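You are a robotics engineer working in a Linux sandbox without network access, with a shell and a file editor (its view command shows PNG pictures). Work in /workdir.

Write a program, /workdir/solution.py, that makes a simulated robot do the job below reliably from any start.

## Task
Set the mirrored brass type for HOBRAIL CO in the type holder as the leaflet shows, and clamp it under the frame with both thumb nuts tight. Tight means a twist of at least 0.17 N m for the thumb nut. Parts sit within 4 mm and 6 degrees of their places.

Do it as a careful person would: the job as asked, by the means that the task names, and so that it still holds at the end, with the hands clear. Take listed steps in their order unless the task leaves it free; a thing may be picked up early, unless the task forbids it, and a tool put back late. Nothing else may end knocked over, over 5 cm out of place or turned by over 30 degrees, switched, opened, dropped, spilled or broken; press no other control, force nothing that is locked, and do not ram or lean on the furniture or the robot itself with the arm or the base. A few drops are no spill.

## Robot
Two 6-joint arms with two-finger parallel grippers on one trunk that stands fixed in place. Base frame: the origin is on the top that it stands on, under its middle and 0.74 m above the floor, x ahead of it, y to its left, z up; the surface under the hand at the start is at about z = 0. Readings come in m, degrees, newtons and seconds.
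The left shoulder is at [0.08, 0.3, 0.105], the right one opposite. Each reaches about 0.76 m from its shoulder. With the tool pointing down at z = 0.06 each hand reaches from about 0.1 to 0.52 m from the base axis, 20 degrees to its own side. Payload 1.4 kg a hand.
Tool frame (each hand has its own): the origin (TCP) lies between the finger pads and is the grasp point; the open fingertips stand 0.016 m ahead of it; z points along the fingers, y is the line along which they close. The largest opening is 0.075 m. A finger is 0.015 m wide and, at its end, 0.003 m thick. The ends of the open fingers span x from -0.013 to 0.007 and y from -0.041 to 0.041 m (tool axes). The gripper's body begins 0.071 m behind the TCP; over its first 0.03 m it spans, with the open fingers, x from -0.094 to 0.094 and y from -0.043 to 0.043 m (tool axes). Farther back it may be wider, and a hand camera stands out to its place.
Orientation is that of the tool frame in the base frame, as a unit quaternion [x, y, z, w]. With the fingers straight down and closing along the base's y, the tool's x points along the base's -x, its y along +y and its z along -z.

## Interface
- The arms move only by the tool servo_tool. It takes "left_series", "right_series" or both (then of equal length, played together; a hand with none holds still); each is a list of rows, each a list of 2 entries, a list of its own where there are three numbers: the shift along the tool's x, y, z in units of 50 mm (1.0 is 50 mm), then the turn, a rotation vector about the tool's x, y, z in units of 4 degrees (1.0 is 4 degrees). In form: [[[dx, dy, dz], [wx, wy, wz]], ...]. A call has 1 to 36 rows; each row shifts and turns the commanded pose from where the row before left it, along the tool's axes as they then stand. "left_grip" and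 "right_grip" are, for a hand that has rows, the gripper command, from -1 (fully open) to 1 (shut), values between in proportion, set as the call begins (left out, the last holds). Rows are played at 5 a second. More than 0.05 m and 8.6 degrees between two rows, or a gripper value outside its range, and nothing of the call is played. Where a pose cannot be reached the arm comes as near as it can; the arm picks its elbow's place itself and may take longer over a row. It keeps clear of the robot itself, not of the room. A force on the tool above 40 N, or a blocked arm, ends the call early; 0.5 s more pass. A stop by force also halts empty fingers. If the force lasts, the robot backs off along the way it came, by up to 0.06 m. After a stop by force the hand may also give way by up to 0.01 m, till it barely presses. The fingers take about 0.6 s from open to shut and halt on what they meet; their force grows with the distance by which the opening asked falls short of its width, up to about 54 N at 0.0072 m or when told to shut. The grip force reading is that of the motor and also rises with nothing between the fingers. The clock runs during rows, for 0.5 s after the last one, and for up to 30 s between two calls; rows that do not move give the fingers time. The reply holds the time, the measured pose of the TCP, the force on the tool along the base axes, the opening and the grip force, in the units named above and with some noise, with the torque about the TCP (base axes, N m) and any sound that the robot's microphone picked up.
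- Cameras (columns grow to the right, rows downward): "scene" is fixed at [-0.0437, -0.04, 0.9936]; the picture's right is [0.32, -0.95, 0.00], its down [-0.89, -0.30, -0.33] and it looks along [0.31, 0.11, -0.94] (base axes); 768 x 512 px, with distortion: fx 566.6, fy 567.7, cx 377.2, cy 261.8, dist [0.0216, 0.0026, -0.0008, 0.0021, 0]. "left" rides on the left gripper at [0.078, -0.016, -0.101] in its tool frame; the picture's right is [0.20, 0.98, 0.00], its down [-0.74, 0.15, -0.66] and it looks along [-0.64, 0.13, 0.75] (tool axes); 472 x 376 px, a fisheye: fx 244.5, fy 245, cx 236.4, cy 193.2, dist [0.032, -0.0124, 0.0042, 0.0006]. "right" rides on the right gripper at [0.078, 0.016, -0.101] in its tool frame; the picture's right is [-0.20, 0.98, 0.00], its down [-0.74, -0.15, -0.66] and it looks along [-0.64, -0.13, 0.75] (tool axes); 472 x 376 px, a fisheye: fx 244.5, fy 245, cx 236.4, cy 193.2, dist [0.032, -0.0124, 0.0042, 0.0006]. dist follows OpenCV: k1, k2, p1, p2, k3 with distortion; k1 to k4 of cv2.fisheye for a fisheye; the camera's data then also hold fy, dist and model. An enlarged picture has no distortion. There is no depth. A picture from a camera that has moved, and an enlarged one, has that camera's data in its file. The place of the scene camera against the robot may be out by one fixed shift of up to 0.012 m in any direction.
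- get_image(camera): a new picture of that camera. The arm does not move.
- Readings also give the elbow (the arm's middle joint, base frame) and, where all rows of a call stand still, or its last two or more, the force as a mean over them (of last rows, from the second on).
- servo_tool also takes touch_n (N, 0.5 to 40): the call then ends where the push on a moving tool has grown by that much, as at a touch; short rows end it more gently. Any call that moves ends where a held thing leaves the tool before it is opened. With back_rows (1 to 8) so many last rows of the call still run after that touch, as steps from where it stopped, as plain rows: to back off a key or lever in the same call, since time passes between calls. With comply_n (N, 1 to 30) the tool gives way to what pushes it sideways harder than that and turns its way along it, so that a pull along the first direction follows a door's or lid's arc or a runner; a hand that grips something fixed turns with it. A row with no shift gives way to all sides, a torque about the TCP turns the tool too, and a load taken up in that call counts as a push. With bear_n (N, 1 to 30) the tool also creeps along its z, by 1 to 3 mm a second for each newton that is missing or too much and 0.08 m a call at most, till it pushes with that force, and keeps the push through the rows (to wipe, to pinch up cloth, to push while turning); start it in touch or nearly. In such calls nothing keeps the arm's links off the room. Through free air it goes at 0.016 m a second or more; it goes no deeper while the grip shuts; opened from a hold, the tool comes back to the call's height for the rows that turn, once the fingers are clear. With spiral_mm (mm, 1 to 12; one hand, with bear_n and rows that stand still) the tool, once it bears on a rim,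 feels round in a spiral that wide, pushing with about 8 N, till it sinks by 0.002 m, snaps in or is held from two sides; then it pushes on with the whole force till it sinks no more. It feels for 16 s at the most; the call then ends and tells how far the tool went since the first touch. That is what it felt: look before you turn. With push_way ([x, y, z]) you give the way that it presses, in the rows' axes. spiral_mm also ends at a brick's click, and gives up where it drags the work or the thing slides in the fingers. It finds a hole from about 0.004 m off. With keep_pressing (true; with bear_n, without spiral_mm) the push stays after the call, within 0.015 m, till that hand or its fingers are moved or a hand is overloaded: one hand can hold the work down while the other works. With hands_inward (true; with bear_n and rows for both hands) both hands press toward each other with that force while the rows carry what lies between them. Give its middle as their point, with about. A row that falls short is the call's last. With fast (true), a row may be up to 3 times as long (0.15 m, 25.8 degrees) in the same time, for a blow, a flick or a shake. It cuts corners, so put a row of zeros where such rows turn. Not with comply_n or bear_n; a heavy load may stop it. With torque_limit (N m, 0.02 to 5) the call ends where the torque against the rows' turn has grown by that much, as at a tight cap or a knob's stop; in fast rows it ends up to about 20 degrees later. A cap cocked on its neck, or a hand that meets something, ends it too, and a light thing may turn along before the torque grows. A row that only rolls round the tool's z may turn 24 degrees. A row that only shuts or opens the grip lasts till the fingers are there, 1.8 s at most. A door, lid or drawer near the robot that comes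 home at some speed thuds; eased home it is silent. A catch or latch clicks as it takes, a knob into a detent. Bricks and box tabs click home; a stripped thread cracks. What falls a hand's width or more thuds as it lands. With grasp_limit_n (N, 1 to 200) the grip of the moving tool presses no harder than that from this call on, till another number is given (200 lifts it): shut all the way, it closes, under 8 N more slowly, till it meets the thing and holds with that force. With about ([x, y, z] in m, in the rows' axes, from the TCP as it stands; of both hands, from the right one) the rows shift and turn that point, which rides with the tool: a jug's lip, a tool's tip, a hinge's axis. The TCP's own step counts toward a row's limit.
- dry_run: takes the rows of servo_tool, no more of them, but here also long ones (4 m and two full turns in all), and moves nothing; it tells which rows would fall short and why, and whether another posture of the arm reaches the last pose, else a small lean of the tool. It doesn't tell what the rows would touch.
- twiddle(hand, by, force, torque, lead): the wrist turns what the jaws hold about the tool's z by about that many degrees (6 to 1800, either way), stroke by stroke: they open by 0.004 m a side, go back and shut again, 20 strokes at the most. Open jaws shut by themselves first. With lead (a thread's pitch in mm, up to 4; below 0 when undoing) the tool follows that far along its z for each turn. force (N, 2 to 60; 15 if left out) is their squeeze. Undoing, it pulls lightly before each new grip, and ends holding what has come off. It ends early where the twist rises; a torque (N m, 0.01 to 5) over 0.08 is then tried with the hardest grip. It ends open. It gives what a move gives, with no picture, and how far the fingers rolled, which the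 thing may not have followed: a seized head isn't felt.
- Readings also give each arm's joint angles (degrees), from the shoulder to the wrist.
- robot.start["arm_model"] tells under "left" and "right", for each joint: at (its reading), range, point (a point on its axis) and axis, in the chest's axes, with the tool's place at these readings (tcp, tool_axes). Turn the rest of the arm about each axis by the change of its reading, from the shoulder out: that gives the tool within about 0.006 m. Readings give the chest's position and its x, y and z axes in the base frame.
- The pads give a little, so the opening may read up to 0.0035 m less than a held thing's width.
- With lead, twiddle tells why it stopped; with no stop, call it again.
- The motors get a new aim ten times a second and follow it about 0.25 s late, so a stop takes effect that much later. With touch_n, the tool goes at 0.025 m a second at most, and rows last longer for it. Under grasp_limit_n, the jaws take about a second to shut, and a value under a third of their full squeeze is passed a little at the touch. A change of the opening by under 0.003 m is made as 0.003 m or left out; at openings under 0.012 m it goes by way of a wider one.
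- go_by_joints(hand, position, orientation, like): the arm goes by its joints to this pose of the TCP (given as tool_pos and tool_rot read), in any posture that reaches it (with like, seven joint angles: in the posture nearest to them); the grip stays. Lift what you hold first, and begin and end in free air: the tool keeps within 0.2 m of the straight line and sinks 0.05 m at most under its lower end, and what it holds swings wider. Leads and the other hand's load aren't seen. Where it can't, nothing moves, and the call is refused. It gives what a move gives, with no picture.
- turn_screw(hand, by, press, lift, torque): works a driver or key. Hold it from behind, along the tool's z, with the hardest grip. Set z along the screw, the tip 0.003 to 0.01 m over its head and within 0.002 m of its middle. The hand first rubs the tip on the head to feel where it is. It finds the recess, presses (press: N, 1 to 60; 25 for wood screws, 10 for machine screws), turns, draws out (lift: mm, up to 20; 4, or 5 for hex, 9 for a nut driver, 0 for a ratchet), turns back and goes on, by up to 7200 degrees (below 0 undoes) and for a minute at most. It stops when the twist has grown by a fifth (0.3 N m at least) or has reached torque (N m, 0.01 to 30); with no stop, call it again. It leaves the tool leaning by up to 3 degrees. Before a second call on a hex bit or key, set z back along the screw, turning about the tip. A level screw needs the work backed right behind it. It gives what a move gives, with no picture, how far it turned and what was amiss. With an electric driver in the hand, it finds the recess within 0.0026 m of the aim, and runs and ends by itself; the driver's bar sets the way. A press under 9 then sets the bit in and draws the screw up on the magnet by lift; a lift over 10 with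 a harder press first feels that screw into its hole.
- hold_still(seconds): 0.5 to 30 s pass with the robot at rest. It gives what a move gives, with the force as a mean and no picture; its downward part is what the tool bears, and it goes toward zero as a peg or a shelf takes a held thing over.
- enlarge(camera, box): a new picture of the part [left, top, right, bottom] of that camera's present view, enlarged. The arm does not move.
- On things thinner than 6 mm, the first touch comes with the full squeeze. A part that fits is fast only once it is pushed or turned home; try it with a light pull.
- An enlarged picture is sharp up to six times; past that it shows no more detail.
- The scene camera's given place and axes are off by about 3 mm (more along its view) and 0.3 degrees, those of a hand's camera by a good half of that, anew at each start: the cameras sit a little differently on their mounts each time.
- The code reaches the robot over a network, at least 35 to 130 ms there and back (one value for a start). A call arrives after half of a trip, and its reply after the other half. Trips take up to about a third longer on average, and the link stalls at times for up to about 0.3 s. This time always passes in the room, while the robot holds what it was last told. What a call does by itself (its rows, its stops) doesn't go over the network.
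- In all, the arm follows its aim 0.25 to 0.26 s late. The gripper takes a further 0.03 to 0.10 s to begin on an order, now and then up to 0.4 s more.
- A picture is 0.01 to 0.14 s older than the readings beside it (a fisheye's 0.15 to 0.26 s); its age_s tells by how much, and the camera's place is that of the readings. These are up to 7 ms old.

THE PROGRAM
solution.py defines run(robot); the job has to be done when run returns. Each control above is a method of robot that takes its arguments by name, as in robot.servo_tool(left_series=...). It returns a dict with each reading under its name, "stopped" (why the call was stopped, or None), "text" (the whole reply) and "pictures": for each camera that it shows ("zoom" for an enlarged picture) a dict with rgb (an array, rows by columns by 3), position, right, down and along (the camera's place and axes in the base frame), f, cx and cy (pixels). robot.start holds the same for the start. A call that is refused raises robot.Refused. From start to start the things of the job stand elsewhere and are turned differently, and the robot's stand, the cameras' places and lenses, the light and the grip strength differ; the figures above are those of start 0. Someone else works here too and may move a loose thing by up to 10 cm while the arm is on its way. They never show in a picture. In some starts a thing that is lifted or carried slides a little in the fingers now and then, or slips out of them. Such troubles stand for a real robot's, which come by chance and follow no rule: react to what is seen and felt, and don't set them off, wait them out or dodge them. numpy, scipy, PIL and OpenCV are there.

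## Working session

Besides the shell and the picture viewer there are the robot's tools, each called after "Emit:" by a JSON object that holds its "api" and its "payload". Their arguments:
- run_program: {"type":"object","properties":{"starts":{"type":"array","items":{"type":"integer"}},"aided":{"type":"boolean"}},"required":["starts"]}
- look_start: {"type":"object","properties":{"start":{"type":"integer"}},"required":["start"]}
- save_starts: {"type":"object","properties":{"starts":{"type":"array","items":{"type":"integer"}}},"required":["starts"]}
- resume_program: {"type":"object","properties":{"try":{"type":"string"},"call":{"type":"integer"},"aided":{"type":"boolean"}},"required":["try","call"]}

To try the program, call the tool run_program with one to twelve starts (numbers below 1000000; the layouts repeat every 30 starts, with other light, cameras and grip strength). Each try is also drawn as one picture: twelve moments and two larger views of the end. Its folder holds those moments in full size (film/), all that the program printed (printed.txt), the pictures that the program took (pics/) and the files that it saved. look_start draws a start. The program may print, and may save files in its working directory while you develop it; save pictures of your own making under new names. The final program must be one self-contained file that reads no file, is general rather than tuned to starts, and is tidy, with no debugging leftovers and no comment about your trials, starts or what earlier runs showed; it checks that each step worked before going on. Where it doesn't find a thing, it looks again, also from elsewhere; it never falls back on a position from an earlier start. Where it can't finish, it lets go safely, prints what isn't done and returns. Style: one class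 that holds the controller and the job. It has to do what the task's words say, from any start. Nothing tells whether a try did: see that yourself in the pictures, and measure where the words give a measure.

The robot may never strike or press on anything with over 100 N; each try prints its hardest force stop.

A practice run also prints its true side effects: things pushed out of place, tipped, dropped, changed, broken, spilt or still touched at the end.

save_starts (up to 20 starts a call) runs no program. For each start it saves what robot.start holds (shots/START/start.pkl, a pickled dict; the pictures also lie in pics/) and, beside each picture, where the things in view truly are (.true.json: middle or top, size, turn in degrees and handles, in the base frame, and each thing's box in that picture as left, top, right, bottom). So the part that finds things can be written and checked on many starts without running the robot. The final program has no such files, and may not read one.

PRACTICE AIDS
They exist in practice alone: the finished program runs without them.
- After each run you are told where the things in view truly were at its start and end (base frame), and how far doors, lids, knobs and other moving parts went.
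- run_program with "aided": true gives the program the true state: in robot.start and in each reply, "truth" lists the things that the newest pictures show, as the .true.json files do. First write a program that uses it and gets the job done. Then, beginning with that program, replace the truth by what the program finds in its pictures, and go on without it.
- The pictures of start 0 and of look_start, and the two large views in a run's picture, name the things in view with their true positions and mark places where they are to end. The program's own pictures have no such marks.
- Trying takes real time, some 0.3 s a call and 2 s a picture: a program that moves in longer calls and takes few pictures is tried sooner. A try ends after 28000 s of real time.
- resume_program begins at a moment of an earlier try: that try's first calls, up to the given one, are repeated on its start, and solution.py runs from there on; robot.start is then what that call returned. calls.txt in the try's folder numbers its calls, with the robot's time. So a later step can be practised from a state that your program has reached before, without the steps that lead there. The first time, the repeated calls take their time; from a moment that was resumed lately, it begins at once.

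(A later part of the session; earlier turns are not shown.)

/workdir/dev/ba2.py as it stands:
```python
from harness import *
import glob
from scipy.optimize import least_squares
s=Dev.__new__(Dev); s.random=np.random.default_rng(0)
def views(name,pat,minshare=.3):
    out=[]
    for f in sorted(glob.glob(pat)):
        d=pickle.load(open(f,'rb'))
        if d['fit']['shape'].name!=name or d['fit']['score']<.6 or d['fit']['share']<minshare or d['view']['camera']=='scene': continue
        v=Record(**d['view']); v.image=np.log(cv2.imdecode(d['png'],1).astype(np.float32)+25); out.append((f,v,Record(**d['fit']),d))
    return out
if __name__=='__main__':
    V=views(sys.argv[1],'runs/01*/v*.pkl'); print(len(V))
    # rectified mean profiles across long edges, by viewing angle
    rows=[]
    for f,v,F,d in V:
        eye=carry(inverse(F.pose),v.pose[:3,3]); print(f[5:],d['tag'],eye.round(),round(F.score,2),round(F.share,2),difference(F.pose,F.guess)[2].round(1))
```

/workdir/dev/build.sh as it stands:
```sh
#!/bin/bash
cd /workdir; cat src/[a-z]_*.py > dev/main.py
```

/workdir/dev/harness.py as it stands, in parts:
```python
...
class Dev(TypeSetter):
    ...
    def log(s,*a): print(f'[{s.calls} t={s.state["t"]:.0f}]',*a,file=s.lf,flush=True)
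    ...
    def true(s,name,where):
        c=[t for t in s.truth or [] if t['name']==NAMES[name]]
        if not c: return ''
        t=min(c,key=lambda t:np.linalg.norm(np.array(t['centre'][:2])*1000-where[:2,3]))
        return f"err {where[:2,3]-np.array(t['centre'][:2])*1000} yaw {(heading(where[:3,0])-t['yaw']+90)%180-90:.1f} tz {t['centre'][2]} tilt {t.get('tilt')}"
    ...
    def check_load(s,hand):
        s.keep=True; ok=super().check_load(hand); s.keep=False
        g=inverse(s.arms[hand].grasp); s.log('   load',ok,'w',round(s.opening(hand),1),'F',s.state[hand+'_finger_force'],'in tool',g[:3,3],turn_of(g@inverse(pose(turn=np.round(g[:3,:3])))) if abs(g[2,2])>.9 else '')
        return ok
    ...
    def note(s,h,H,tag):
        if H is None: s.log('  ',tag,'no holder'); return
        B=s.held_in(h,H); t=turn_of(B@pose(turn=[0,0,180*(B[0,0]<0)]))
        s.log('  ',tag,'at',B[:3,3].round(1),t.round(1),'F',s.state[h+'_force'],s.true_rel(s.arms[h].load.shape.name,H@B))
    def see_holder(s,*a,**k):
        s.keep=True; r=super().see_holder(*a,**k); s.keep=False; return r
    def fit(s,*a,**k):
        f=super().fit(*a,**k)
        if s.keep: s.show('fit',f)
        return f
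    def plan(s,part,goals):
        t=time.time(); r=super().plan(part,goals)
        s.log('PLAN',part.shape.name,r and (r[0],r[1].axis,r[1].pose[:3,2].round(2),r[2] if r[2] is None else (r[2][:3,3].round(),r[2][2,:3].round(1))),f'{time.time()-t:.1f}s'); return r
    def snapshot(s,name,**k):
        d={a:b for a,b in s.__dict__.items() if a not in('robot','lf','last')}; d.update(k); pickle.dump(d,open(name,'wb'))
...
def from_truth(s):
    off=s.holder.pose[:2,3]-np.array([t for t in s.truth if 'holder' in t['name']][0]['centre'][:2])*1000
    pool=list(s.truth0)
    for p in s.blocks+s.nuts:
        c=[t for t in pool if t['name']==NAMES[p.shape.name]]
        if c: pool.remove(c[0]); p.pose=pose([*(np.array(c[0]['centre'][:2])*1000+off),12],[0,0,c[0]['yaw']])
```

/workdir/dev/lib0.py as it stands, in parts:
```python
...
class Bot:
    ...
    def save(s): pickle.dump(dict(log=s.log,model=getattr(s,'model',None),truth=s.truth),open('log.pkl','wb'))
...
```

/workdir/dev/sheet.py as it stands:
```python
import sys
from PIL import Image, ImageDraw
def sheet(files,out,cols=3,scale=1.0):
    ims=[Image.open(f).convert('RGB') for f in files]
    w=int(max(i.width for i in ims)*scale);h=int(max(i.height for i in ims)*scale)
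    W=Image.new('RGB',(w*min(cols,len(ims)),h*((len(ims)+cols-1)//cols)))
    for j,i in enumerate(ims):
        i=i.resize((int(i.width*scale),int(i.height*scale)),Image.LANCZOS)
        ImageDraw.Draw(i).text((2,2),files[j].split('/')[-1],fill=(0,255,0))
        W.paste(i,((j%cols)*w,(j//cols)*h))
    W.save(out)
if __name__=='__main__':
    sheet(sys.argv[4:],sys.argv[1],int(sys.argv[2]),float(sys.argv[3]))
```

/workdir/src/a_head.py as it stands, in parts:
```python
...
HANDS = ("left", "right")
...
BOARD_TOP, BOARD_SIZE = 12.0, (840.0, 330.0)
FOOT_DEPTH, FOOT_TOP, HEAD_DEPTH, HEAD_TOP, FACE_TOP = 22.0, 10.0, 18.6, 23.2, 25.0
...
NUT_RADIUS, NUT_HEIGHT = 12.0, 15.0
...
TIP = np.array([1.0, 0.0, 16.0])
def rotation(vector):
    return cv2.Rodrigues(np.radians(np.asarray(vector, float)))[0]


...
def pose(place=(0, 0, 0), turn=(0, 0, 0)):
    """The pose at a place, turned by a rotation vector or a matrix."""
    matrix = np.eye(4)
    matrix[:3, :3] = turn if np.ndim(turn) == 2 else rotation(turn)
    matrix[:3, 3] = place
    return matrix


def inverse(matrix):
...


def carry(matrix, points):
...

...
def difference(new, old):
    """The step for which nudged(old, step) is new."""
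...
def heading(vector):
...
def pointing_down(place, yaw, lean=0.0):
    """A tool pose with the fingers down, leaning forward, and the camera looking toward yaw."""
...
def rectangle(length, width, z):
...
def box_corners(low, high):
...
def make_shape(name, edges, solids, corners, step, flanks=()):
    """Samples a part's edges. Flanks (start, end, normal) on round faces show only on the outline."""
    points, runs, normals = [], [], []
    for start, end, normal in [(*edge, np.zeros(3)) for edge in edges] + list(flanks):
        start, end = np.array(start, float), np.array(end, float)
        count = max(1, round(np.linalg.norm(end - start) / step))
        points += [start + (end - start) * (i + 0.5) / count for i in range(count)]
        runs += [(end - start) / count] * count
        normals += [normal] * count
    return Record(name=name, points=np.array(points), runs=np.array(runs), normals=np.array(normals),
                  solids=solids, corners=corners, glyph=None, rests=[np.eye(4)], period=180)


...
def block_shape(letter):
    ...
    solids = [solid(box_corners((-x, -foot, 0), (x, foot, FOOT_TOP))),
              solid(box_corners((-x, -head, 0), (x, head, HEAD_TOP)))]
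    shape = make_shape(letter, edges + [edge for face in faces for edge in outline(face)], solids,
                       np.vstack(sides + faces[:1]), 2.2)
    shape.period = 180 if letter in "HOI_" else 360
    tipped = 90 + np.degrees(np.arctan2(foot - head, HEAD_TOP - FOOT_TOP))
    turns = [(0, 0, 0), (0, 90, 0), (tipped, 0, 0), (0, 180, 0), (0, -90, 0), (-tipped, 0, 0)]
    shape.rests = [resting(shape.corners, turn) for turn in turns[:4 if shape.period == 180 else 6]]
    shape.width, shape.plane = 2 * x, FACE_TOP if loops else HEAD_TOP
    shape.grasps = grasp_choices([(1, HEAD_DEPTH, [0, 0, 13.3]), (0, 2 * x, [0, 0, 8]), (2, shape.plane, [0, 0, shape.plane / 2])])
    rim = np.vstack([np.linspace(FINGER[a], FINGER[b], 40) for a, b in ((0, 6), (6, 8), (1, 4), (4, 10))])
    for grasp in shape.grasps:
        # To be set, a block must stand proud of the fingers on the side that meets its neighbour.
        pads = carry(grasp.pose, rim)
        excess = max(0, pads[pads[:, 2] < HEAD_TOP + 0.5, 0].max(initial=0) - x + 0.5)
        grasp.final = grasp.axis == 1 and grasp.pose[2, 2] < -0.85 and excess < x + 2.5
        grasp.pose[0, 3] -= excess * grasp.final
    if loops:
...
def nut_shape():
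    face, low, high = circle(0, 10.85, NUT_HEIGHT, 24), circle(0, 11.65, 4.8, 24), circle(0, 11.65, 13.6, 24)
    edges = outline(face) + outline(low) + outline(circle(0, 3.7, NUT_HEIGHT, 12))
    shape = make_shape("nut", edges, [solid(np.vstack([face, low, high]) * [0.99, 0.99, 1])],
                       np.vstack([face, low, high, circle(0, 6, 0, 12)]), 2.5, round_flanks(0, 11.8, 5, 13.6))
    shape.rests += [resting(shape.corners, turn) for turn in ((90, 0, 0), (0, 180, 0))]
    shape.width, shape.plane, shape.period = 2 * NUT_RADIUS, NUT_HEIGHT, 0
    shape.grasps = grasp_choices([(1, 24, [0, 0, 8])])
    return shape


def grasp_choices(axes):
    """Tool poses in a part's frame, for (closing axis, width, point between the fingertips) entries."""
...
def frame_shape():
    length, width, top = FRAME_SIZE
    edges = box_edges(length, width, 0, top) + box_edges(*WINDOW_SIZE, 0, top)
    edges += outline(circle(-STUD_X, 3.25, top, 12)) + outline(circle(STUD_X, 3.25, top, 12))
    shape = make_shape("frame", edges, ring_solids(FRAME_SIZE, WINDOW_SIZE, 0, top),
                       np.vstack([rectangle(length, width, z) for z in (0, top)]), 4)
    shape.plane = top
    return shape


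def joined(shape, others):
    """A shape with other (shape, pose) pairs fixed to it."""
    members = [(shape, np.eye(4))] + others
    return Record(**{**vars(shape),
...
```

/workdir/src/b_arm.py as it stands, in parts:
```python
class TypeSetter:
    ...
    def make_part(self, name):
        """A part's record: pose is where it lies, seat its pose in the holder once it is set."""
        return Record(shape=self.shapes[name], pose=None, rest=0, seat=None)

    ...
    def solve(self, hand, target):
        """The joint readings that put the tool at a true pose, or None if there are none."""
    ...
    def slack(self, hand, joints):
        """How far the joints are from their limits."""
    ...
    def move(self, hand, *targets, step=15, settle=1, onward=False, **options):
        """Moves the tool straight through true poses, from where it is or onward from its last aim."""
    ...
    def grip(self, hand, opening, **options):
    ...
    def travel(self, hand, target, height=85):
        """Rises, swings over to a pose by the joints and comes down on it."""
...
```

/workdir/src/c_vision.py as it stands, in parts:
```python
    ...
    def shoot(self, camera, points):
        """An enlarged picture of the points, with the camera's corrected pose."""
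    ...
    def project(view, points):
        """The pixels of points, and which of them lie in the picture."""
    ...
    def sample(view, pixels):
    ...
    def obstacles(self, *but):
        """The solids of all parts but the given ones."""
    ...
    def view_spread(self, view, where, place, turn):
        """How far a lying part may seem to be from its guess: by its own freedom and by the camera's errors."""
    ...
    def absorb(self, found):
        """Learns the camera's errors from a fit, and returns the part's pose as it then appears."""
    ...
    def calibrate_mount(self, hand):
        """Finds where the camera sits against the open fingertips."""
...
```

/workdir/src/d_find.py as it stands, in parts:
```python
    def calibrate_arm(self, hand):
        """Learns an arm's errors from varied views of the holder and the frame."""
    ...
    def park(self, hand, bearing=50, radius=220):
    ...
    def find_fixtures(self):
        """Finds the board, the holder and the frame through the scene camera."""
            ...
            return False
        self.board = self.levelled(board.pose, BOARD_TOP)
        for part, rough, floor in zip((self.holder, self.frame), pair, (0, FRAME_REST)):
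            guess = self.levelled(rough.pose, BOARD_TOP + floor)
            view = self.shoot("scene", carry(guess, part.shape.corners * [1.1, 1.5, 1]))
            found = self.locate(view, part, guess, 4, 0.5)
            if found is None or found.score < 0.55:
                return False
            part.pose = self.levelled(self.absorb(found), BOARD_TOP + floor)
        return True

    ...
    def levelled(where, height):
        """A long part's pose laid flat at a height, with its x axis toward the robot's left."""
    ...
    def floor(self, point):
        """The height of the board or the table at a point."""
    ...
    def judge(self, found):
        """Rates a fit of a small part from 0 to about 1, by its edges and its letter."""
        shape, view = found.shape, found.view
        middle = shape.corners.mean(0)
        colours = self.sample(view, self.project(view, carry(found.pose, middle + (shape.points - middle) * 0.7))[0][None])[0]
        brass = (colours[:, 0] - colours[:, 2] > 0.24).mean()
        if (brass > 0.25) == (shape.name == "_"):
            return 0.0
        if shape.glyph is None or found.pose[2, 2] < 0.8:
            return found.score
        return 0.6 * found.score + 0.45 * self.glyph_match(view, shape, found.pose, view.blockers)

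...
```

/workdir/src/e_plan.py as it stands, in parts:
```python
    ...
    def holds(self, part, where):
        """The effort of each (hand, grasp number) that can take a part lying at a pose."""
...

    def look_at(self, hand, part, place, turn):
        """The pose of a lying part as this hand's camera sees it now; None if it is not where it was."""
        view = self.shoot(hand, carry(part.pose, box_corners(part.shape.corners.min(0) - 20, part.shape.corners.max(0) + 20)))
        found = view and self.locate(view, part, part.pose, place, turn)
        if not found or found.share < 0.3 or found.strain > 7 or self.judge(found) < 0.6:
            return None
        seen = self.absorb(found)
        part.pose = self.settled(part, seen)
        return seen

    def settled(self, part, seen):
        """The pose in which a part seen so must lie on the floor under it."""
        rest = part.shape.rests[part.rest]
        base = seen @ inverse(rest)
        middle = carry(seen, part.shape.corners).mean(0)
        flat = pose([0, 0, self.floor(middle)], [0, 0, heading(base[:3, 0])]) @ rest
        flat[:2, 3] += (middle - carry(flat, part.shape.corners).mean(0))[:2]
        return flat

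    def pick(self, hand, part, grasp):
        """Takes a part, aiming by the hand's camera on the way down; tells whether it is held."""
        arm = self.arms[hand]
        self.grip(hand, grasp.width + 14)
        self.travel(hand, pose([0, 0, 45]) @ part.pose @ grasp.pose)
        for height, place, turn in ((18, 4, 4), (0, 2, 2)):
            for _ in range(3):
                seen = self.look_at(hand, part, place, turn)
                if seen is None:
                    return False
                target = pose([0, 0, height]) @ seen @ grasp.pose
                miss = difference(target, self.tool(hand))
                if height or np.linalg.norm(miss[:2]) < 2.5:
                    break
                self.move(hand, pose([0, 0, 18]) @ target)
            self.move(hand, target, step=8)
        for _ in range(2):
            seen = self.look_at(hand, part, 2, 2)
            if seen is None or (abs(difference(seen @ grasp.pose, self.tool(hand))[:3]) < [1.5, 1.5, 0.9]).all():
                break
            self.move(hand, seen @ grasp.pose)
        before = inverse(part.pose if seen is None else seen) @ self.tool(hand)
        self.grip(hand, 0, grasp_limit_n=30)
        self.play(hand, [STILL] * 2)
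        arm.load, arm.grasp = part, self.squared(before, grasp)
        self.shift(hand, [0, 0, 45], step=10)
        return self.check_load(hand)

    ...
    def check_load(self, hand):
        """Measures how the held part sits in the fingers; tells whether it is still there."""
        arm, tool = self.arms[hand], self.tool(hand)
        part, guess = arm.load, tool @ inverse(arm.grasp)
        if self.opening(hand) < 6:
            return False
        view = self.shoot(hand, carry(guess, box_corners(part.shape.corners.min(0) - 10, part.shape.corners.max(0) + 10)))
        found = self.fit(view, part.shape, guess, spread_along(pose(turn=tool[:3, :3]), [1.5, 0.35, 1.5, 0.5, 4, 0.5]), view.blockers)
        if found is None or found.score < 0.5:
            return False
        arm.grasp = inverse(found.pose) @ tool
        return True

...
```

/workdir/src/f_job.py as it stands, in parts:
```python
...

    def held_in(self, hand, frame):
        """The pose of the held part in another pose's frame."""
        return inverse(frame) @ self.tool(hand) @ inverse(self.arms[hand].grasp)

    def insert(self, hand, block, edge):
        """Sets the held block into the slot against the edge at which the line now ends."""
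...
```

View /workdir/dev/s.png

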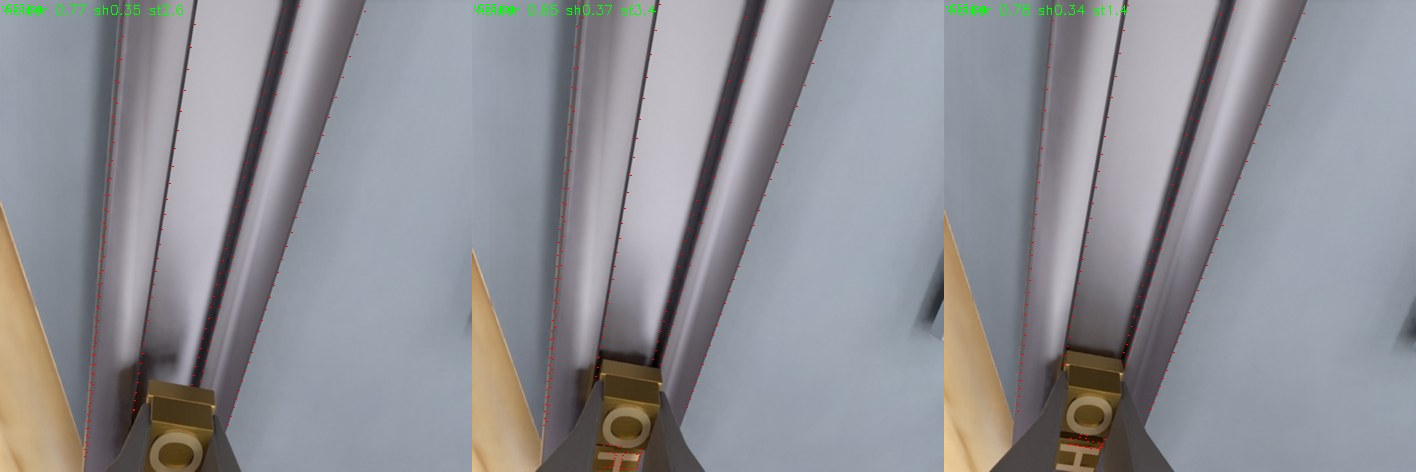

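```bash
cd /workdir; cat > dev/ba3.py <<'E'
from ba2 import *
V=[x for x in views('holder','runs/011_start1/v*.pkl') if int(x[0][-7:-4]) in (4,6,10,22,32,58)]
out=[]
for f,v,F,d in V:
    eye=carry(inverse(F.pose),v.pose[:3,3]); x0=np.clip(eye[0]+(-25 if eye[0]>-40 else 50),-60,60)
    if 'v032' in f: x0=-115+38
    ys=np.arange(-42,42,1/15); P=np.array([[(x,y,22) for y in ys] for x in np.linspace(x0-8,x0+8,110)])
    u,ok=s.project(v,carry(F.pose,P)); im=s.sample(v,u); pr=im.mean((0,2)); im=(255*((np.exp(im)-25).clip(0,255)/255)**.7).astype(np.uint8).copy()
    cv2.polylines(im,[np.int32(np.c_[np.arange(len(ys)),105-(pr-pr.min())/np.ptp(pr)*100])],False,(255,255,0))
    for y,z,c in [(27.75,22,(255,0,0)),(27.75,0,(255,0,255)),(11.6,22,(0,255,0)),(11.6,12,(0,255,255))]:
        for sg in (-1,1):
            if z<22 and (sg*(eye[1]-sg*y)>0)!=(y>20): continue
            k=int((eye[1]+(sg*y-eye[1])*(22-eye[2])/(z-eye[2])+42)*15); cv2.line(im,(k,0),(k,40),c)
    cv2.putText(im,f[-8:-4]+' y%.0f'%eye[1],(2,14),0,.5,(0,255,0)); out.append(im)
Image.fromarray(np.vstack(out)).save('dev/s.png')
E
python3 dev/ba3.py 2>&1 | tail -3
```

```text
(no output)
```

View /workdir/dev/s.png

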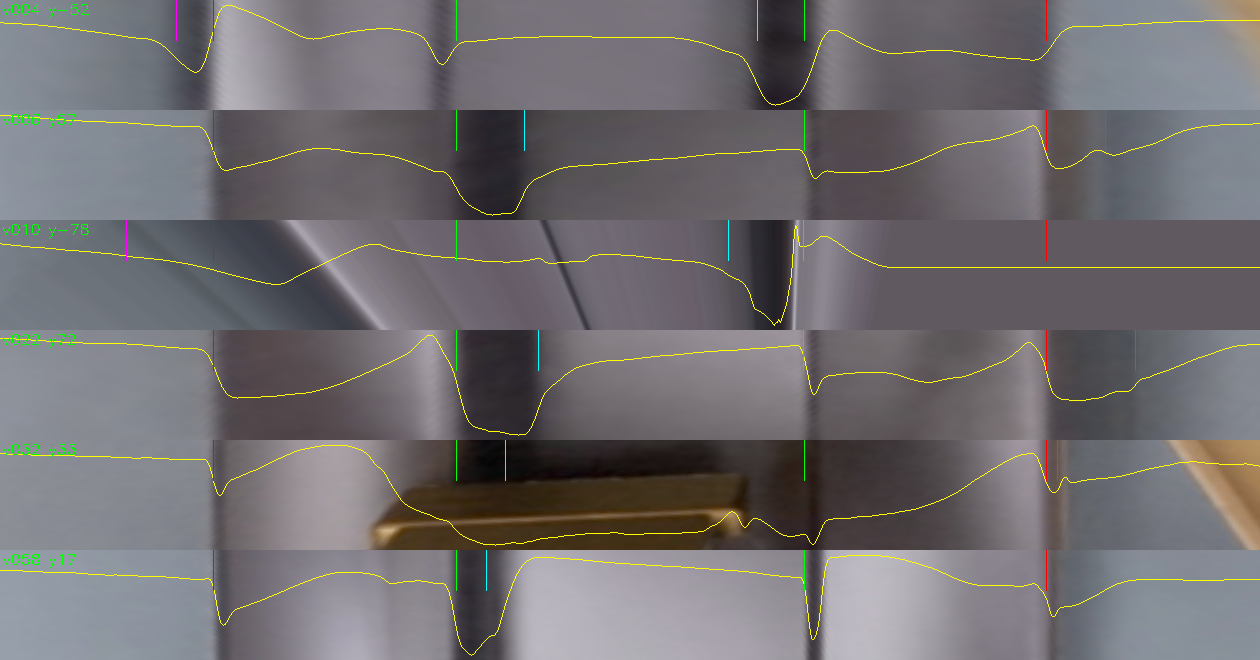

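```bash
cd /workdir; dev/build.sh; python3 dev/t_spot.py up 009_start14 009_start0 2>&1 | cut -c1-330
```

```text
0 left 0.1s 
1 left 0.3s 
2 left 0.5s O0 0.94 0.89 err [-6.83  7.86] yaw 0.9 | A0 0.99 0.92 err [-5.98  7.8 ] yaw -0.8 | _0 0.74 0.74 err [-10.99   9.18] yaw 55.7
3 left 0.6s O0 0.98 0.90 err [-6.54  6.62] yaw -0.7
4 left 0.0s 
5 left 0.3s nut0 0.81 0.81 err [-4.68  7.54] yaw 38.9
6 left 0.5s O0 1.02 0.97 err [-6.32  7.89] yaw -0.7 | A0 0.91 0.78 err [-6.1   7.62] yaw -0.5 | nut0 0.84 0.84 err [-6.16  7.79] yaw 38.6
7 left 0.8s R0 0.99 0.92 err [-5.54  7.55] yaw 0.0 | B0 0.62 0.61 err [-104.    655.98] yaw 68.1
8 left 0.4s L0 0.95 0.86 err [-3.91  6.07] yaw -0.0 | nut0 0.75 0.75 err [-6.19  6.2 ] yaw -31.0
9 left 0.4s O0 0.95 0.86 err [-5.07  7.53] yaw 1.0 | nut0 0.71 0.71 err [-4.63  7.44] yaw 37.0
10 left 0.2s 
11 left 0.5s R0 0.97 0.89 err [-4.87  7.91] yaw -0.4
12 right 0.3s 
13 right 0.3s C0 0.98 0.90 err [-3.95  4.35] yaw -0.5
14 right 0.9s _0 0.56 0.56 err [  87.96 -687.07] yaw -65.6 | _0 0.56 0.56 err [  27.18 -590.05] yaw -21.9
15 right 0.3s I0 0.97 0.90 err [-4.76  5.74] yaw 1.6
16 right 0.4s H0 0.92 0.80 err [-3.5   1.69] yaw -0.9 | B0 0.92 0.81 err [-3.59  2.03] yaw -1.2
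17 right 1.1s 
18 right 0.3s I0 0.95 0.85 err [-3.7   4.96] yaw -0.8
19 right 0.2s B0 0.98 0.89 err [-4.8   0.74] yaw 0.6
20 right 1.1s 
21 scene 0.8s H0 0.96 0.87 err [-4.58  5.3 ] yaw -0.4
22 scene 0.5s C0 0.93 0.81 err [-5.    6.36] yaw -0.6
23 scene 0.1s 
24 scene 0.5s O0 0.93 0.90 err [-5.51  7.07] yaw -1.0 | A0 0.92 0.85 err [-5.25  7.07] yaw 0.5
25 scene 0.9s O0 0.91 0.87 err [-5.44  6.98] yaw -1.3
26 scene 1.1s B0 0.97 0.89 err [-4.68  5.44] yaw -1.3
27 scene 0.3s I0 0.98 0.89 err [-4.7   6.54] yaw -0.7
28 scene 0.8s L0 0.92 0.83 err [-4.23  7.16] yaw 1.0 | O0 0.93 0.85 err [-5.12  6.77] yaw -0.2 | nut0 0.71 0.71 err [-5.37  6.47] yaw -32.5
29 scene 0.3s O0 0.94 0.87 err [-5.02  6.82] yaw 0.1 | nut0 0.68 0.68 err [-5.29  5.66] yaw 37.6
30 scene 0.4s R0 0.89 0.83 err [-4.54  7.88] yaw 0.4
0 left 0.0s 
1 left 0.0s 
2 left 0.1s 
3 left 0.5s 
4 left 0.2s I0 1.00 0.92 err [ 1.76 -7.94] yaw 0.4
5 left 0.5s A0 0.96 0.85 err [ 1.82 -6.86] yaw -0.4 | I0 0.98 0.90 err [ 2.7  -8.67] yaw 0.0
6 left 0.7s A0 0.94 0.83 err [ 2.09 -7.73] yaw 0.5 | O0 1.02 0.98 err [ 1.54 -6.57] yaw -0.2 | _0 0.79 0.79 err [ 2.01 -7.51] yaw -1.2 | I0 0.59 0.68 err [ 80.33 264.94] yaw -81.4
7 left 0.6s 
8 left 0.3s 
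9 left 0.5s O0 0.95 0.88 err [ 6.53 -7.  ] yaw 1.4 | nut0 0.78 0.78 err [ 5.69 -7.06] yaw -82.1
10 left 0.2s R0 0.95 0.85 err [ 1.72 -6.11] yaw -0.8
11 left 0.4s 
12 right 0.0s 
13 right 0.3s H0 0.82 0.68 err [ 4.79 -7.77] yaw 0.7
14 right 0.7s _0 0.58 0.58 err [ -49.83 -769.17] yaw 45.9
15 right 0.3s nut0 0.70 0.70 err [  6.37 -11.66] yaw 7.2
16 right 0.2s nut0 0.71 0.71 err [ 4.72 -7.85] yaw 5.7
17 right 1.1s C0 0.90 0.77 err [  0.08 -11.11] yaw 0.1
18 right 0.2s L0 0.93 0.83 err [ 4.92 -9.72] yaw 0.9
19 right 0.2s B0 0.96 0.86 err [  5.03 -12.34] yaw -0.1
20 right 0.9s 
21 scene 1.7s C0 0.97 0.88 err [  4.83 -11.43] yaw -1.4 | _0 0.58 0.58 err [-179.73 -651.41] yaw -57.8
22 scene 0.3s H0 0.89 0.77 err [  3.82 -10.5 ] yaw -1.0
23 scene 0.2s I0 0.99 0.91 err [ 3.79 -8.69] yaw -0.6
24 scene 1.0s A0 0.98 0.89 err [ 3.13 -8.09] yaw 0.2 | O0 0.98 0.91 err [ 2.84 -8.19] yaw 1.2 | _0 0.75 0.75 err [ 2.75 -8.23] yaw 0.6
25 scene 1.5s _0 0.56 0.56 err [-19.02 208.46] yaw -39.2 | _0 0.56 0.56 err [-83.95 177.88] yaw 60.1
26 scene 1.0s B0 0.96 0.87 err [  5.43 -10.88] yaw -0.3
27 scene 0.6s L0 0.95 0.86 err [ 5.01 -9.62] yaw 0.9 | nut0 0.65 0.65 err [ 3.97 -9.67] yaw 5.1
28 scene 0.7s nut0 0.74 0.74 err [ 3.55 -8.58] yaw -81.0
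29 scene 0.6s R0 0.98 0.89 err [ 3.05 -8.17] yaw 0.3 | O0 0.99 0.92 err [ 2.82 -8.23] yaw 0.8 | O0 0.97 0.88 err [ 3.69 -8.24] yaw 1.4
30 scene 0.6s 
```

```bash
cd /workdir; python3 - <<'E'
import re
p='src/a_head.py'; s=open(p).read()
s=s.replace("solids=solids, corners=corners, glyph=None, rests=[np.eye(4)], period=180)","solids=solids, corners=corners, glyph=None, rests=[np.eye(4)], period=180, brass=False)")
s=s.replace("""    shape.width, shape.plane = 2 * x, FACE_TOP if loops else HEAD_TOP
""","""    shape.width, shape.plane, shape.brass = 2 * x, FACE_TOP if loops else HEAD_TOP, bool(loops)
""")
s=s.replace("""    shape.width, shape.plane, shape.period = 2 * NUT_RADIUS, NUT_HEIGHT, 0
    shape.grasps = grasp_choices([(1, 24, [0, 0, 8])])
    return shape
""","""    shape.width, shape.plane, shape.period, shape.brass = 2 * NUT_RADIUS, NUT_HEIGHT, 0, True
    shape.grasps = [Record(pose=pose(turn=[0, 0, yaw]) @ pose([0, 0, 23.5 - abs(lean) / 15], [0, 180 - lean, 0])
                           @ pose([lean / -5, 0, 0]), width=shape.width, axis=1, final=lean == 0)
                    for yaw in range(0, 360, 30) for lean in (0, 15, 30)]
    return shape
""")
s=s.replace("""                       np.vstack([rectangle(length, width, z) for z in (0, top)]), 4)
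    shape.plane = top
    return shape
""","""                       np.vstack([rectangle(length, width, z) for z in (0, top)]), 4)
    shape.width, shape.plane, shape.grasps = width, top, grasp_choices([(1, width, [0, 0, 1.5])])
    for grasp in shape.grasps:
        # Held a little off its middle, the frame shows the end of its window to the hand's camera.
        grasp.pose[0, 3] += 12 * np.sign(grasp.pose[0, 0])
        grasp.final = grasp.pose[2, 2] < -0.8
    return shape
""")
open(p,'w').write(s)
p='src/d_find.py'; s=open(p).read()
s=s.replace("""        if (brass > 0.25) == (shape.name == "_"):""","""        if (brass > 0.25) != shape.brass:""")
open(p,'w').write(s)
p='src/b_arm.py'; s=open(p).read()
s=s.replace("pose=None, rest=0, seat=None)","pose=None, rest=0, raised=0.0, seat=None)")
open(p,'w').write(s)
p='src/d_find.py'; s=open(p).read()
s=s.replace("part.pose = self.levelled(self.absorb(found), BOARD_TOP + floor)","part.pose, part.raised = self.levelled(self.absorb(found), BOARD_TOP + floor), floor")
open(p,'w').write(s)
p='src/e_plan.py'; s=open(p).read()
s=s.replace("""        view = self.shoot(hand, carry(part.pose, box_corners(part.shape.corners.min(0) - 20, part.shape.corners.max(0) + 20)))
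        found = view""","""        view = self.shoot(hand, self.around(hand, part, part.pose, 20))
        found = view""")
s=s.replace("""    def look_at(""",'''    def around(self, hand, part, where, margin):
        """The points that a picture of a part should hold; of a long one, the stretch from the camera to the fingers."""
        if part.shape.name not in ("holder", "frame"):
            return carry(where, box_corners(part.shape.corners.min(0) - margin, part.shape.corners.max(0) + margin))
        tool = self.tool(hand)
        eye, tip = carry(tool, [self.arms[hand].mount[:3, 3], TIP])
        ahead = rotation([0, 0, heading(-tool[:3, 0])])
        ends = np.array([eye - ahead[:, 0] * 15, tip + ahead[:, 0] * 45])
        ends[:, 2] = where[2, 3] + part.shape.plane
        return np.vstack([ends + ahead[:, 1] * side for side in (-36, 36)])

    def look_at(''')
s=s.replace("flat = pose([0, 0, self.floor(middle)],","flat = pose([0, 0, self.floor(middle) + part.raised],")
s=s.replace("found.share < 0.3 or found.strain > 7 or self.judge","found.share < 0.25 or found.strain > 7 or self.judge")
s=s.replace("""        view = self.shoot(hand, carry(guess, box_corners(part.shape.corners.min(0) - 10, part.shape.corners.max(0) + 10)))
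""","""        view = self.shoot(hand, self.around(hand, part, guess, 10))
""")
s=s.replace("self.grip(hand, 0, grasp_limit_n=30)","self.grip(hand, 0, grasp_limit_n=200 if part is self.frame else 30)")
open(p,'w').write(s)
p='src/f_job.py'; s=open(p).read()
a=s.index("    def see_holder"); b=s.index("    def held_in")
s=s[:a]+'''    def see_holder(self, hand, learn=False):
        """The pose of the holder with what is set in it, as this hand's camera sees it; None if it can't be seen."""
        holder, members = self.holder, [part for part in self.parts if part.seat is not None]
        shape = joined(holder.shape, [(part.shape, part.seat) for part in members])
        view = self.shoot(hand, self.around(hand, holder, holder.pose, 0))
        found = view and self.fit(view, shape, holder.pose, self.view_spread(view, holder.pose, 1 + learn, 0.3),
                                  view.blockers + self.obstacles(holder, *members))
        if not found or found.score < 0.55 or found.strain > 7:
            return None
        if not learn:
            return found.pose
        seen = self.absorb(found)
        holder.pose = self.levelled(seen, BOARD_TOP)
        return seen

'''+s[b:]
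s+='''
    def align(self, hand, goal, tolerance, tries=6):
        """Brings the held part to a pose in the holder's frame; returns the holder as last seen."""
        for _ in range(tries):
            holder = self.see_holder(hand)
            if holder is None:
                return None
            self.note(hand, holder, 'align')
            if (abs(difference(goal, self.held_in(hand, holder))) < tolerance).all():
                break
            self.move(hand, holder @ goal @ self.arms[hand].grasp, step=8)
        return holder
'''
open(p,'w').write(s)
E
dev/build.sh
cat > solution.py <<'E'
import sys; sys.path.insert(0,'/workdir/dev')
from harness import *
def run(robot):
    s=Dev(robot)
    for h in HANDS: s.park(h)
    s.find_fixtures(); from_truth(s)
    for h in HANDS:
        s.travel(h,pointing_down([280,250*s.arms[h].side,120],0),110)
        s.calibrate_mount(h); s.log('mount',s.arms[h].mount_error); s.grip(h,30); s.calibrate_arm(h); s.park(h)
    part=s.frame
    seats=[pose([0,0,22],[0,0,y]) for y in (0,180)]
    goals={}
    for seat in seats:
        goals.update({key:e for key,e in s.holds(part,s.holder.pose@pose([0,0,3])@seat).items() if part.shape.grasps[key[1]].final})
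    h,g,stop=s.plan(part,goals)
    s.log('pick',s.pick(h,part,g)); arm=s.arms[h]
    seat=max(seats,key=lambda q:-9 if (j:=s.solve(h,s.holder.pose@q@arm.grasp)) is None else s.slack(h,j))
    up=lambda z:pose([0,0,z])@seat
    s.travel(h,s.holder.pose@up(40)@arm.grasp,100)
    s.check_load(h); s.note(h,s.see_holder(h,True),'est')
    H=s.align(h,up(20),[.6,.5,1.5,1,.6,.25],8)
    s.snapshot('snap.pkl',h=h,seat=seat)
    s.move(h,H@up(10)@arm.grasp,step=3)
    H=s.see_holder(h); s.note(h,H,'down10')
    s.move(h,H@up(-2)@arm.grasp,step=3,onward=True)
    H=s.see_holder(h); s.note(h,H,'down0'); s.check_load(h)
E
```

```text
(no output)
```

Emit:
{"api": "run_program", "payload": {"starts": [1], "aided": true}}

```text
start 1: the program ran to its end; ended at 132 s after 81 calls; force stops 0; side effects: type frame is still touched; picture: runs/012_start1/film.png
truly, at the start (base frame, m): type holder middle [0.238, 0.018, 0.03], turned -108.0 degrees; letter h block middle [0.195, -0.214, 0.024], turned -19.0 degrees; letter o block middle [0.319, 0.417, 0.024], turned -143.0 degrees; letter b block middle [0.428, -0.162, 0.024], turned -102.0 degrees; letter r block middle [0.406, 0.411, 0.024], turned -139.0 degrees; letter a block middle [0.2, 0.303, 0.024], turned -160.0 degrees; letter i block middle [0.493, 0.01, 0.024], turned -126.0 degrees; letter l block middle [0.448, 0.112, 0.024], turned -32.0 degrees; spacer block middle [0.185, 0.338, 0.024], turned -98.0 degrees; letter c block middle [0.34, -0.208, 0.024], turned 144.0 degrees; letter o block middle [0.491, 0.097, 0.024], turned 173.0 degrees; clamp frame middle [0.38, 0.09, 0.024], turned -90.0 degrees; thumb nut middle [0.439, 0.197, 0.02], turned 96.0 degrees; thumb nut middle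 [0.412, -0.079, 0.02], turned 61.0 degrees; type board middle [0.345, 0.09, 0.01], turned -90.0 degrees; blue t-shirt middle [0.282, -0.519, 0.032], its own corners (two of the hem, then the upper outer ends) [[0.361, -0.515, 0.001], [0.289, -0.523, 0.001], [0.233, -0.421, 0.001], [0.337, -0.596, 0.001]], the middle of its top edge [0.198, -0.497, 0.005], 20% lying open
truly, at the end (base frame, m): type holder middle [0.238, 0.018, 0.03], turned -108.0 degrees; letter h block middle [0.195, -0.214, 0.024], turned -19.0 degrees; letter o block middle [0.319, 0.417, 0.024], turned -143.0 degrees; letter b block middle [0.428, -0.162, 0.024], turned -102.0 degrees; letter r block middle [0.406, 0.411, 0.024], turned -139.0 degrees; letter a block middle [0.2, 0.303, 0.024], turned -160.0 degrees; letter i block middle [0.493, 0.01, 0.024], turned -125.0 degrees; letter l block middle [0.448, 0.112, 0.024], turned -32.0 degrees; spacer block middle [0.185, 0.338, 0.024], turned -98.0 degrees; letter c block middle [0.34, -0.208, 0.024], turned 144.0 degrees; letter o block middle [0.491, 0.097, 0.024], turned 173.0 degrees; clamp frame middle [0.238, 0.015, 0.052], turned -108.0 degrees; thumb nut middle [0.439, 0.197, 0.02], turned 96.0 degrees; thumb nut middle [0.412, -0.079, 0.02], turned 61.0 degrees; type board middle [0.345, 0.09, 0.01], turned -90.0 degrees; blue t-shirt middle [0.282, -0.519, 0.032], its own corners (two of the hem, then the upper outer ends) [[0.361, -0.515, 0.001], [0.289, -0.523, 0.001], [0.233, -0.421, 0.001], [0.337, -0.596, 0.001]], the middle of its top edge [0.198, -0.497, 0.005], 20% lying open
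```

```bash
cd /workdir; sed -n '/PLAN/,$p' runs/012_start1/dbg.txt | cut -c1-190; cd runs/012_start1; python3 ../../dev/sheet.py ../../dev/s.png 3 1 $(ls v*.jpg | sed -n '25p;28p;$p')
```

```text
[47 t=100] PLAN frame ('left', 1, array([ 0.,  0., -1.]), None) 0.1s
[50 t=110] 23 locate left frame sc 0.82 sh 0.51 st 2.2 [ 1.  -0.1  1.8 -0.8 -0.5 -0.4] err [-3.65 -8.11] yaw 0.0 tz 0.024 tilt 0
[52 t=112] 24 locate left frame sc 0.82 sh 0.52 st 1.9 [ 0.9  0.4  1.5 -0.7 -0.2  0.2] err [-3.13 -7.37] yaw 0.2 tz 0.024 tilt 0
[54 t=113] 25 locate left frame sc 0.77 sh 0.50 st 1.5 [ 0.3 -1.7  1.1 -0.6 -0.1  0.1] err [-3.13 -9.04] yaw 0.3 tz 0.024 tilt 0
[56 t=114] 26 locate left frame sc 0.77 sh 0.49 st 1.1 [-0.9 -0.1  0.7 -0.4 -0.1 -0.2] err [-4.24 -8.84] yaw 0.2 tz 0.024 tilt 0
[60 t=118] 27 fit left frame sc 0.78 sh 0.45 st 1.4 [ 0.3 -0.   1.4 -1.   0.  -0.3] err [-4.42 -7.58] yaw -0.0 tz 0.058 tilt 1
[60 t=118]    load True w 49.4 F 51.0 in tool [-11.06   0.29  15.47] [ 0.05 -0.92  0.3 ]
[60 t=118] pick True
[62 t=121] 28 fit left frame sc 0.82 sh 0.45 st 1.0 [ 0.   0.5 -0.2  0.5  0.2  0.1] err [-2.09 -6.71] yaw 0.3 tz 0.075 tilt 1
[62 t=121]    load True w 49.4 F 51.3 in tool [-10.59   0.16  15.68] [ 0.45 -0.47  0.21]
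[63 t=121] 29 fit left holder sc 0.94 sh 0.18 st 1.2 [ 2.6 -1.   0.  -0.1 -0.3 -0.3] err [-1.8  -9.67] yaw -0.1 tz 0.03 tilt 0
[63 t=121]    est at [-2.   2.5 64.5] [0.7 0.1 0.4] F [1.1, -1.0, -2.3] TRUE [-4.73  1.62 59.  ] tilt 1
[64 t=121] 30 fit left holder sc 0.95 sh 0.18 st 0.4 [ 0.  -0.  -0.1 -0.1 -0.2 -0. ] err [-2.08 -9.48] yaw -0.1 tz 0.03 tilt 0
[64 t=121]    align at [-2.   2.5 64.6] [0.7 0.1 0.4] F [1.1, -1.0, -2.3] TRUE [-4.73  1.62 59.  ] tilt 1
[66 t=123] 31 fit left holder sc 0.87 sh 0.25 st 2.2 [ 0.4  0.3  1.9  0.4 -0.7  0.1] err [-1.67 -9.15] yaw 0.0 tz 0.03 tilt 0
[66 t=123]    align at [ 0.4  0.9 43.4] [ 0.1  0.5 -0.1] F [1.2, -0.6, -2.1] TRUE [-2.21  0.33 40.  ] tilt 2
[68 t=124] 32 fit left holder sc 0.81 sh 0.25 st 1.8 [ 0.1  0.5  1.4  0.6 -0.2  0.2] err [-1.95 -8.97] yaw 0.1 tz 0.03 tilt 0
[68 t=124]    align at [-1.   0.4 42.8] [-0.6  0.6 -0.2] F [0.3, -0.8, -1.6] TRUE [-1.9  -0.62 39.  ] tilt 2
[70 t=125] 33 fit left holder sc 0.80 sh 0.25 st 2.5 [-0.2 -0.1  3.2 -0.3 -0.6 -0.1] err [-2.3  -9.53] yaw -0.2 tz 0.03 tilt 0
[70 t=125]    align at [-0.  -1.2 41.6] [ 0.5 -0.5  0.4] F [-0.3, -0.5, -0.8] TRUE [-2.85 -0.93 40.  ] tilt 2
[72 t=126] 34 fit left holder sc 0.82 sh 0.25 st 2.8 [ 0.8  0.5  1.3  0.7 -0.9  0.2] err [-1.27 -8.94] yaw 0.1 tz 0.03 tilt 0
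[72 t=126]    align at [-0.4 -0.5 42.8] [0.2 0.9 0. ] F [-0.9, -0.9, -0.3] TRUE [-2.85 -0.93 39.  ] tilt 2
[74 t=127] 35 fit left holder sc 0.84 sh 0.25 st 1.9 [-0.2  0.7  1.3  0.7 -0.3  0.1] err [-2.27 -8.75] yaw -0.0 tz 0.03 tilt 0
[74 t=127]    align at [-1.3  0.  42.8] [-0.6  0.5 -0.2] F [0.3, 0.2, 0.7] TRUE [-2.85 -0.93 39.  ] tilt 2
[76 t=128] 36 fit left holder sc 0.82 sh 0.24 st 1.9 [0.  0.5 1.4 0.7 0.1 0.3] err [-2.06 -8.95] yaw 0.2 tz 0.03 tilt 0
[76 t=128]    align at [-0.  -0.1 42.7] [-0.7  0.3 -0.2] F [-0.6, -0.3, -0.5] TRUE [-2.85 -0.93 39.  ] tilt 1
[78 t=130] 37 fit left holder sc 0.84 sh 0.25 st 1.7 [0.4 0.3 1.1 0.7 0.1 0.3] err [-1.68 -9.12] yaw 0.2 tz 0.03 tilt 0
[78 t=130]    down10 at [-0.6  0.3 39.7] [-0.4  0.  -0.2] F [-0.8, -0.8, 4.1] TRUE [-2.85 -0.93 36.  ] tilt 0
[80 t=132] 38 fit left holder sc 0.78 sh 0.25 st 2.2 [ 0.7  0.2  1.4  0.3 -0.8  0.1] err [-1.36 -9.28] yaw 0.0 tz 0.03 tilt 0
[80 t=132]    down0 at [-0.5 -0.5 39. ] [ 0.1 -0.1  0.1] F [-1.1, -2.1, 11.7] TRUE [-2.85 -0.93 36.  ] tilt 1
[81 t=132] 39 fit left frame sc 0.83 sh 0.46 st 0.9 [ 0.1 -0.4  0.1 -1.9  0.5 -0.2] err [-1.54 -7.51] yaw -0.0 tz 0.052 tilt 1
[81 t=132]    load True w 49.4 F 50.3 in tool [-10.95   0.37  15.61] [ 0.39 -2.44  0.35]
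```

View /workdir/dev/s.png

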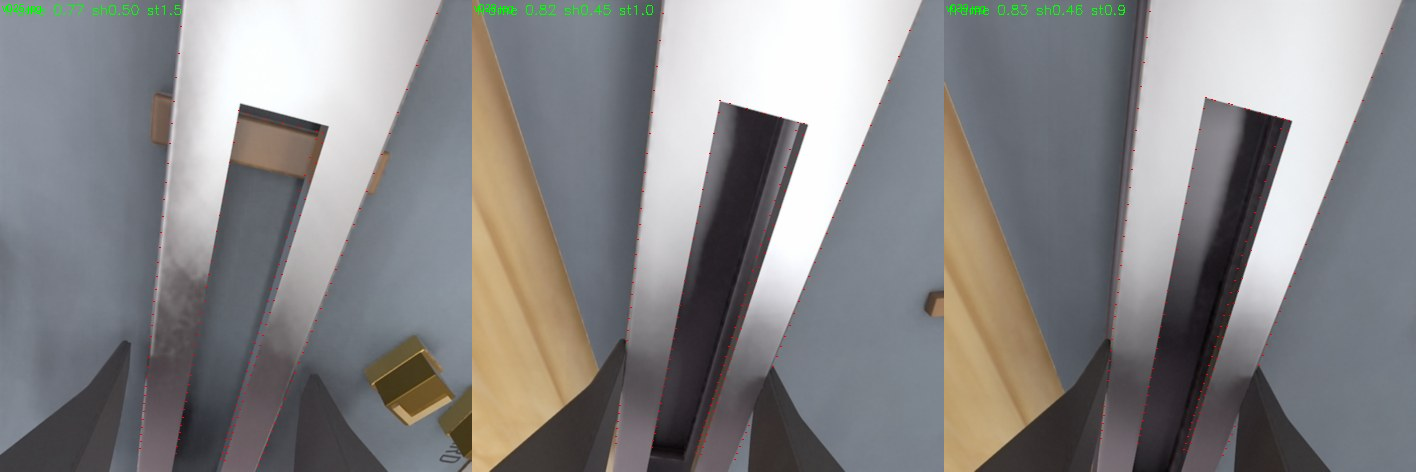

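```bash
cd /workdir; python3 - <<'E'
import json
for s in (0,1,7):
    for t in json.load(open(f'shots/{s}/pics/000_scene.true.json'))['things']:
        if any(k in t['name'] for k in('holder','frame')) or (s==0 and any(k in t['name'] for k in('nut','spacer',' h '))): print(s,{k:v for k,v in t.items() if k!='box'})
E
cat dev/ba.py | head -50
```

```text
0 {'name': 'type holder', 'centre': [0.192, 0.244, 0.03], 'size': [0.261, 0.056, 0.036], 'yaw': 107.0, 'tilt': 0, 'foot_top_z': [0.012, 0.048]}
0 {'name': 'letter h block', 'centre': [0.193, -0.185, 0.024], 'size': [0.018, 0.022, 0.025], 'yaw': -17.0, 'tilt': 0, 'foot_top_z': [0.012, 0.037]}
0 {'name': 'spacer block', 'centre': [0.29, 0.335, 0.024], 'size': [0.013, 0.022, 0.023], 'yaw': -90.0, 'tilt': 0, 'foot_top_z': [0.012, 0.035]}
0 {'name': 'clamp frame', 'centre': [0.38, 0.09, 0.024], 'size': [0.257, 0.05, 0.008], 'yaw': -90.0, 'tilt': 0, 'foot_top_z': [0.02, 0.028]}
0 {'name': 'thumb nut', 'centre': [0.431, 0.177, 0.02], 'size': [0.024, 0.024, 0.015], 'yaw': -98.0, 'tilt': 0, 'foot_top_z': [0.012, 0.027]}
0 {'name': 'thumb nut', 'centre': [0.333, -0.109, 0.02], 'size': [0.024, 0.024, 0.015], 'yaw': -6.0, 'tilt': 0, 'foot_top_z': [0.012, 0.027]}
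1 {'name': 'type holder', 'centre': [0.238, 0.018, 0.03], 'size': [0.261, 0.056, 0.036], 'yaw': -108.0, 'tilt': 0, 'foot_top_z': [0.012, 0.048]}
1 {'name': 'clamp frame', 'centre': [0.38, 0.09, 0.024], 'size': [0.257, 0.05, 0.008], 'yaw': -90.0, 'tilt': 0, 'foot_top_z': [0.02, 0.028]}
7 {'name': 'type holder', 'centre': [0.275, 0.04, 0.03], 'size': [0.261, 0.056, 0.036], 'yaw': -90.0, 'tilt': 0, 'foot_top_z': [0.012, 0.048]}
7 {'name': 'clamp frame', 'centre': [0.38, 0.04, 0.024], 'size': [0.257, 0.05, 0.008], 'yaw': -90.0, 'tilt': 0, 'foot_top_z': [0.02, 0.028]}
from vis import *
from fit1 import holder,frame,H,F,gh,gf,both
from scipy.optimize import least_squares
np.set_printoptions(precision=2,suppress=True,linewidth=200)
def bundle(pics,Ms,model,g,free,step=0.004,iters=8,prior=None):
    """per-picture pose + shared geometry"""
    g=g.copy()
    for it in range(iters):
        segs,boxes=model(g); X,D,I=seg_pts(segs,step)
        A=np.array([s[0] for s in segs],float);B=np.array([s[1] for s in segs],float)
        fr=((X-A[I])*(B-A)[I]).sum(1)/((B-A)[I]**2).sum(1)
        dX=[]
        for k in free:
            g2=g.copy();g2[k]+=1e-5; s2=model(g2)[0];A2=np.array([s[0] for s in s2],float);B2=np.array([s[1] for s in s2],float)
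            dX.append((A2[I]+(B2-A2)[I]*fr[:,None]-X)/1e-5)
        nf=len(free); N=nf+6*len(pics); Hs=np.eye(N)*1e4; bs=np.zeros(N); sig=[2.5,2,2,1.5,1.5,1.2,1,1,1,1,1,1,1,1,1,1][it]; res=[[] for s in segs]
        for j,(p,M) in enumerate(zip(pics,Ms)):
            Xc=app(M,X); ok=(Xc[:,2]>.02)&~hidden(X,inv(M)[:3,3],boxes); u=proj(p,np.where(ok[:,None],Xc,1)); hh,ww=p['rgb'].shape[:2]
            ok&=(u>3).all(1)&(u[:,0]<ww-4)&(u[:,1]<hh-4)
            if ok.sum()<5: continue
            Xc=Xc[ok];u=u[ok];t=proj(p,Xc+D[ok]@M[:3,:3].T)-u
            n,G=responses(p,u,t,8);d,s=peaks(G); w=s*np.exp(-d*d/2/sig**2);W=w.sum(1);r=(w*d).sum(1)/(W+1e-9);W=W/(W+.15)
            Jp=jac(p,Xc,n,M[:3,3]); Jg=np.array([(Jp[:,:3]*(x[ok]@M[:3,:3].T)).sum(1) for x in dX]).T
            Jm=np.c_[Jg,Jp]; ix=np.r_[np.arange(nf),nf+6*j+np.arange(6)]
            Hs[np.ix_(ix,ix)]+=(Jm.T*W)@Jm; bs[ix]+=(Jm.T*W)@r
        dl=np.linalg.solve(Hs,bs); g[free]+=dl[:nf]
        for j in range(len(pics)):
            d=dl[nf+6*j:nf+6*j+6];R=rv(d[3:]);pv=Ms[j][:3,3]; Ms[j]=T(R,pv-R@pv+d[:3])@Ms[j]
    print(g/MM, 'sd',np.sqrt(np.diag(np.linalg.inv(Hs))[:nf])/MM)
    return g,Ms
if __name__=='__main__':
    L=pickle.load(open('runs/006_start1/log.pkl','rb'))['log']
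    X,D,vis=both(gh,gf); pics=[];Ms=[]
    for i in range(1,33,3):
        p=prep(L[i]); C=p['C']; st=p['state']; piv=app(inv(C),np.array(st['left_tool_pos']))
        M,sc,o=fit(p,X,D,vis,inv(C),np.diag([.006]*3+[.04]*3)**2,piv)
        for k in (-1,0): pics.append(prep(L[i+k]));Ms.append(M)
    for nm in('007','008'):
        p=prep(loadpic(f'runs/004_start1/pics/{nm}_zoom')); M,sc,o=fit(p,X,D,vis,inv(p['C']),np.diag([.008]*3+[.005]*3)**2,app(inv(p['C']),H[:3,3])); pics.append(p);Ms.append(M)
    sel=list(range(14))+[22]
    g,M2=bundle([pics[i] for i in sel],[Ms[i]@H for i in sel],holder,gh,[2,3,4,5,6,7,8,9],iters=14)
    sel2=[0,1,2,3,10,11,12,13,14,15,16,17,20,21,23]
    g2,M3=bundle([pics[i] for i in sel2],[Ms[i]@F for i in sel2],frame,gf,[2,3,4,5,6],iters=14)
    ims=[draw(pics[22],M2[-1],holder(g)[0])[40:984,350:1294],draw(pics[11],M2[11],holder(g)[0]),draw(pics[3],M2[3],holder(g)[0]),draw(pics[15],M3[9],frame(g2)[0])]
    Image.fromarray(np.vstack([np.hstack(ims[:2]),np.hstack(ims[2:])])).resize((1500,1500),Image.LANCZOS).save('dev/a.png')
```

```bash
cd /workdir; cat runs/011_start12/dbg.txt | cut -c1-170 | head; ls runs/011_start12/pics; python3 dev/sheet.py dev/s.png 2 .9 runs/011_start12/pics/*zoom.png
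```

```text
[5 t=7] 1 locate scene holder sc 0.61 sh 1.00 st 1.6 [ 3.2  3.7 -7.1  0.  -0.1  0.1] err [13.88 16.53] yaw -0.1 tz 0.03 tilt 0
[6 t=7] 2 locate scene frame sc 0.18 sh 1.00 st 1.4 [ 3.6  2.2  1.2  0.  -0.  -0.2] err [-213.25 -126.21] yaw -2.6 tz 0.024 tilt 0
[8 t=12] mount [ 2.71  0.55 -0.66]
000_left.json
000_left.png
000_right.json
000_right.png
000_scene.json
000_scene.png
004_zoom.json
004_zoom.png
005_zoom.json
005_zoom.png
006_zoom.json
006_zoom.png
007_zoom.json
007_zoom.png
010_zoom.json
010_zoom.png
```

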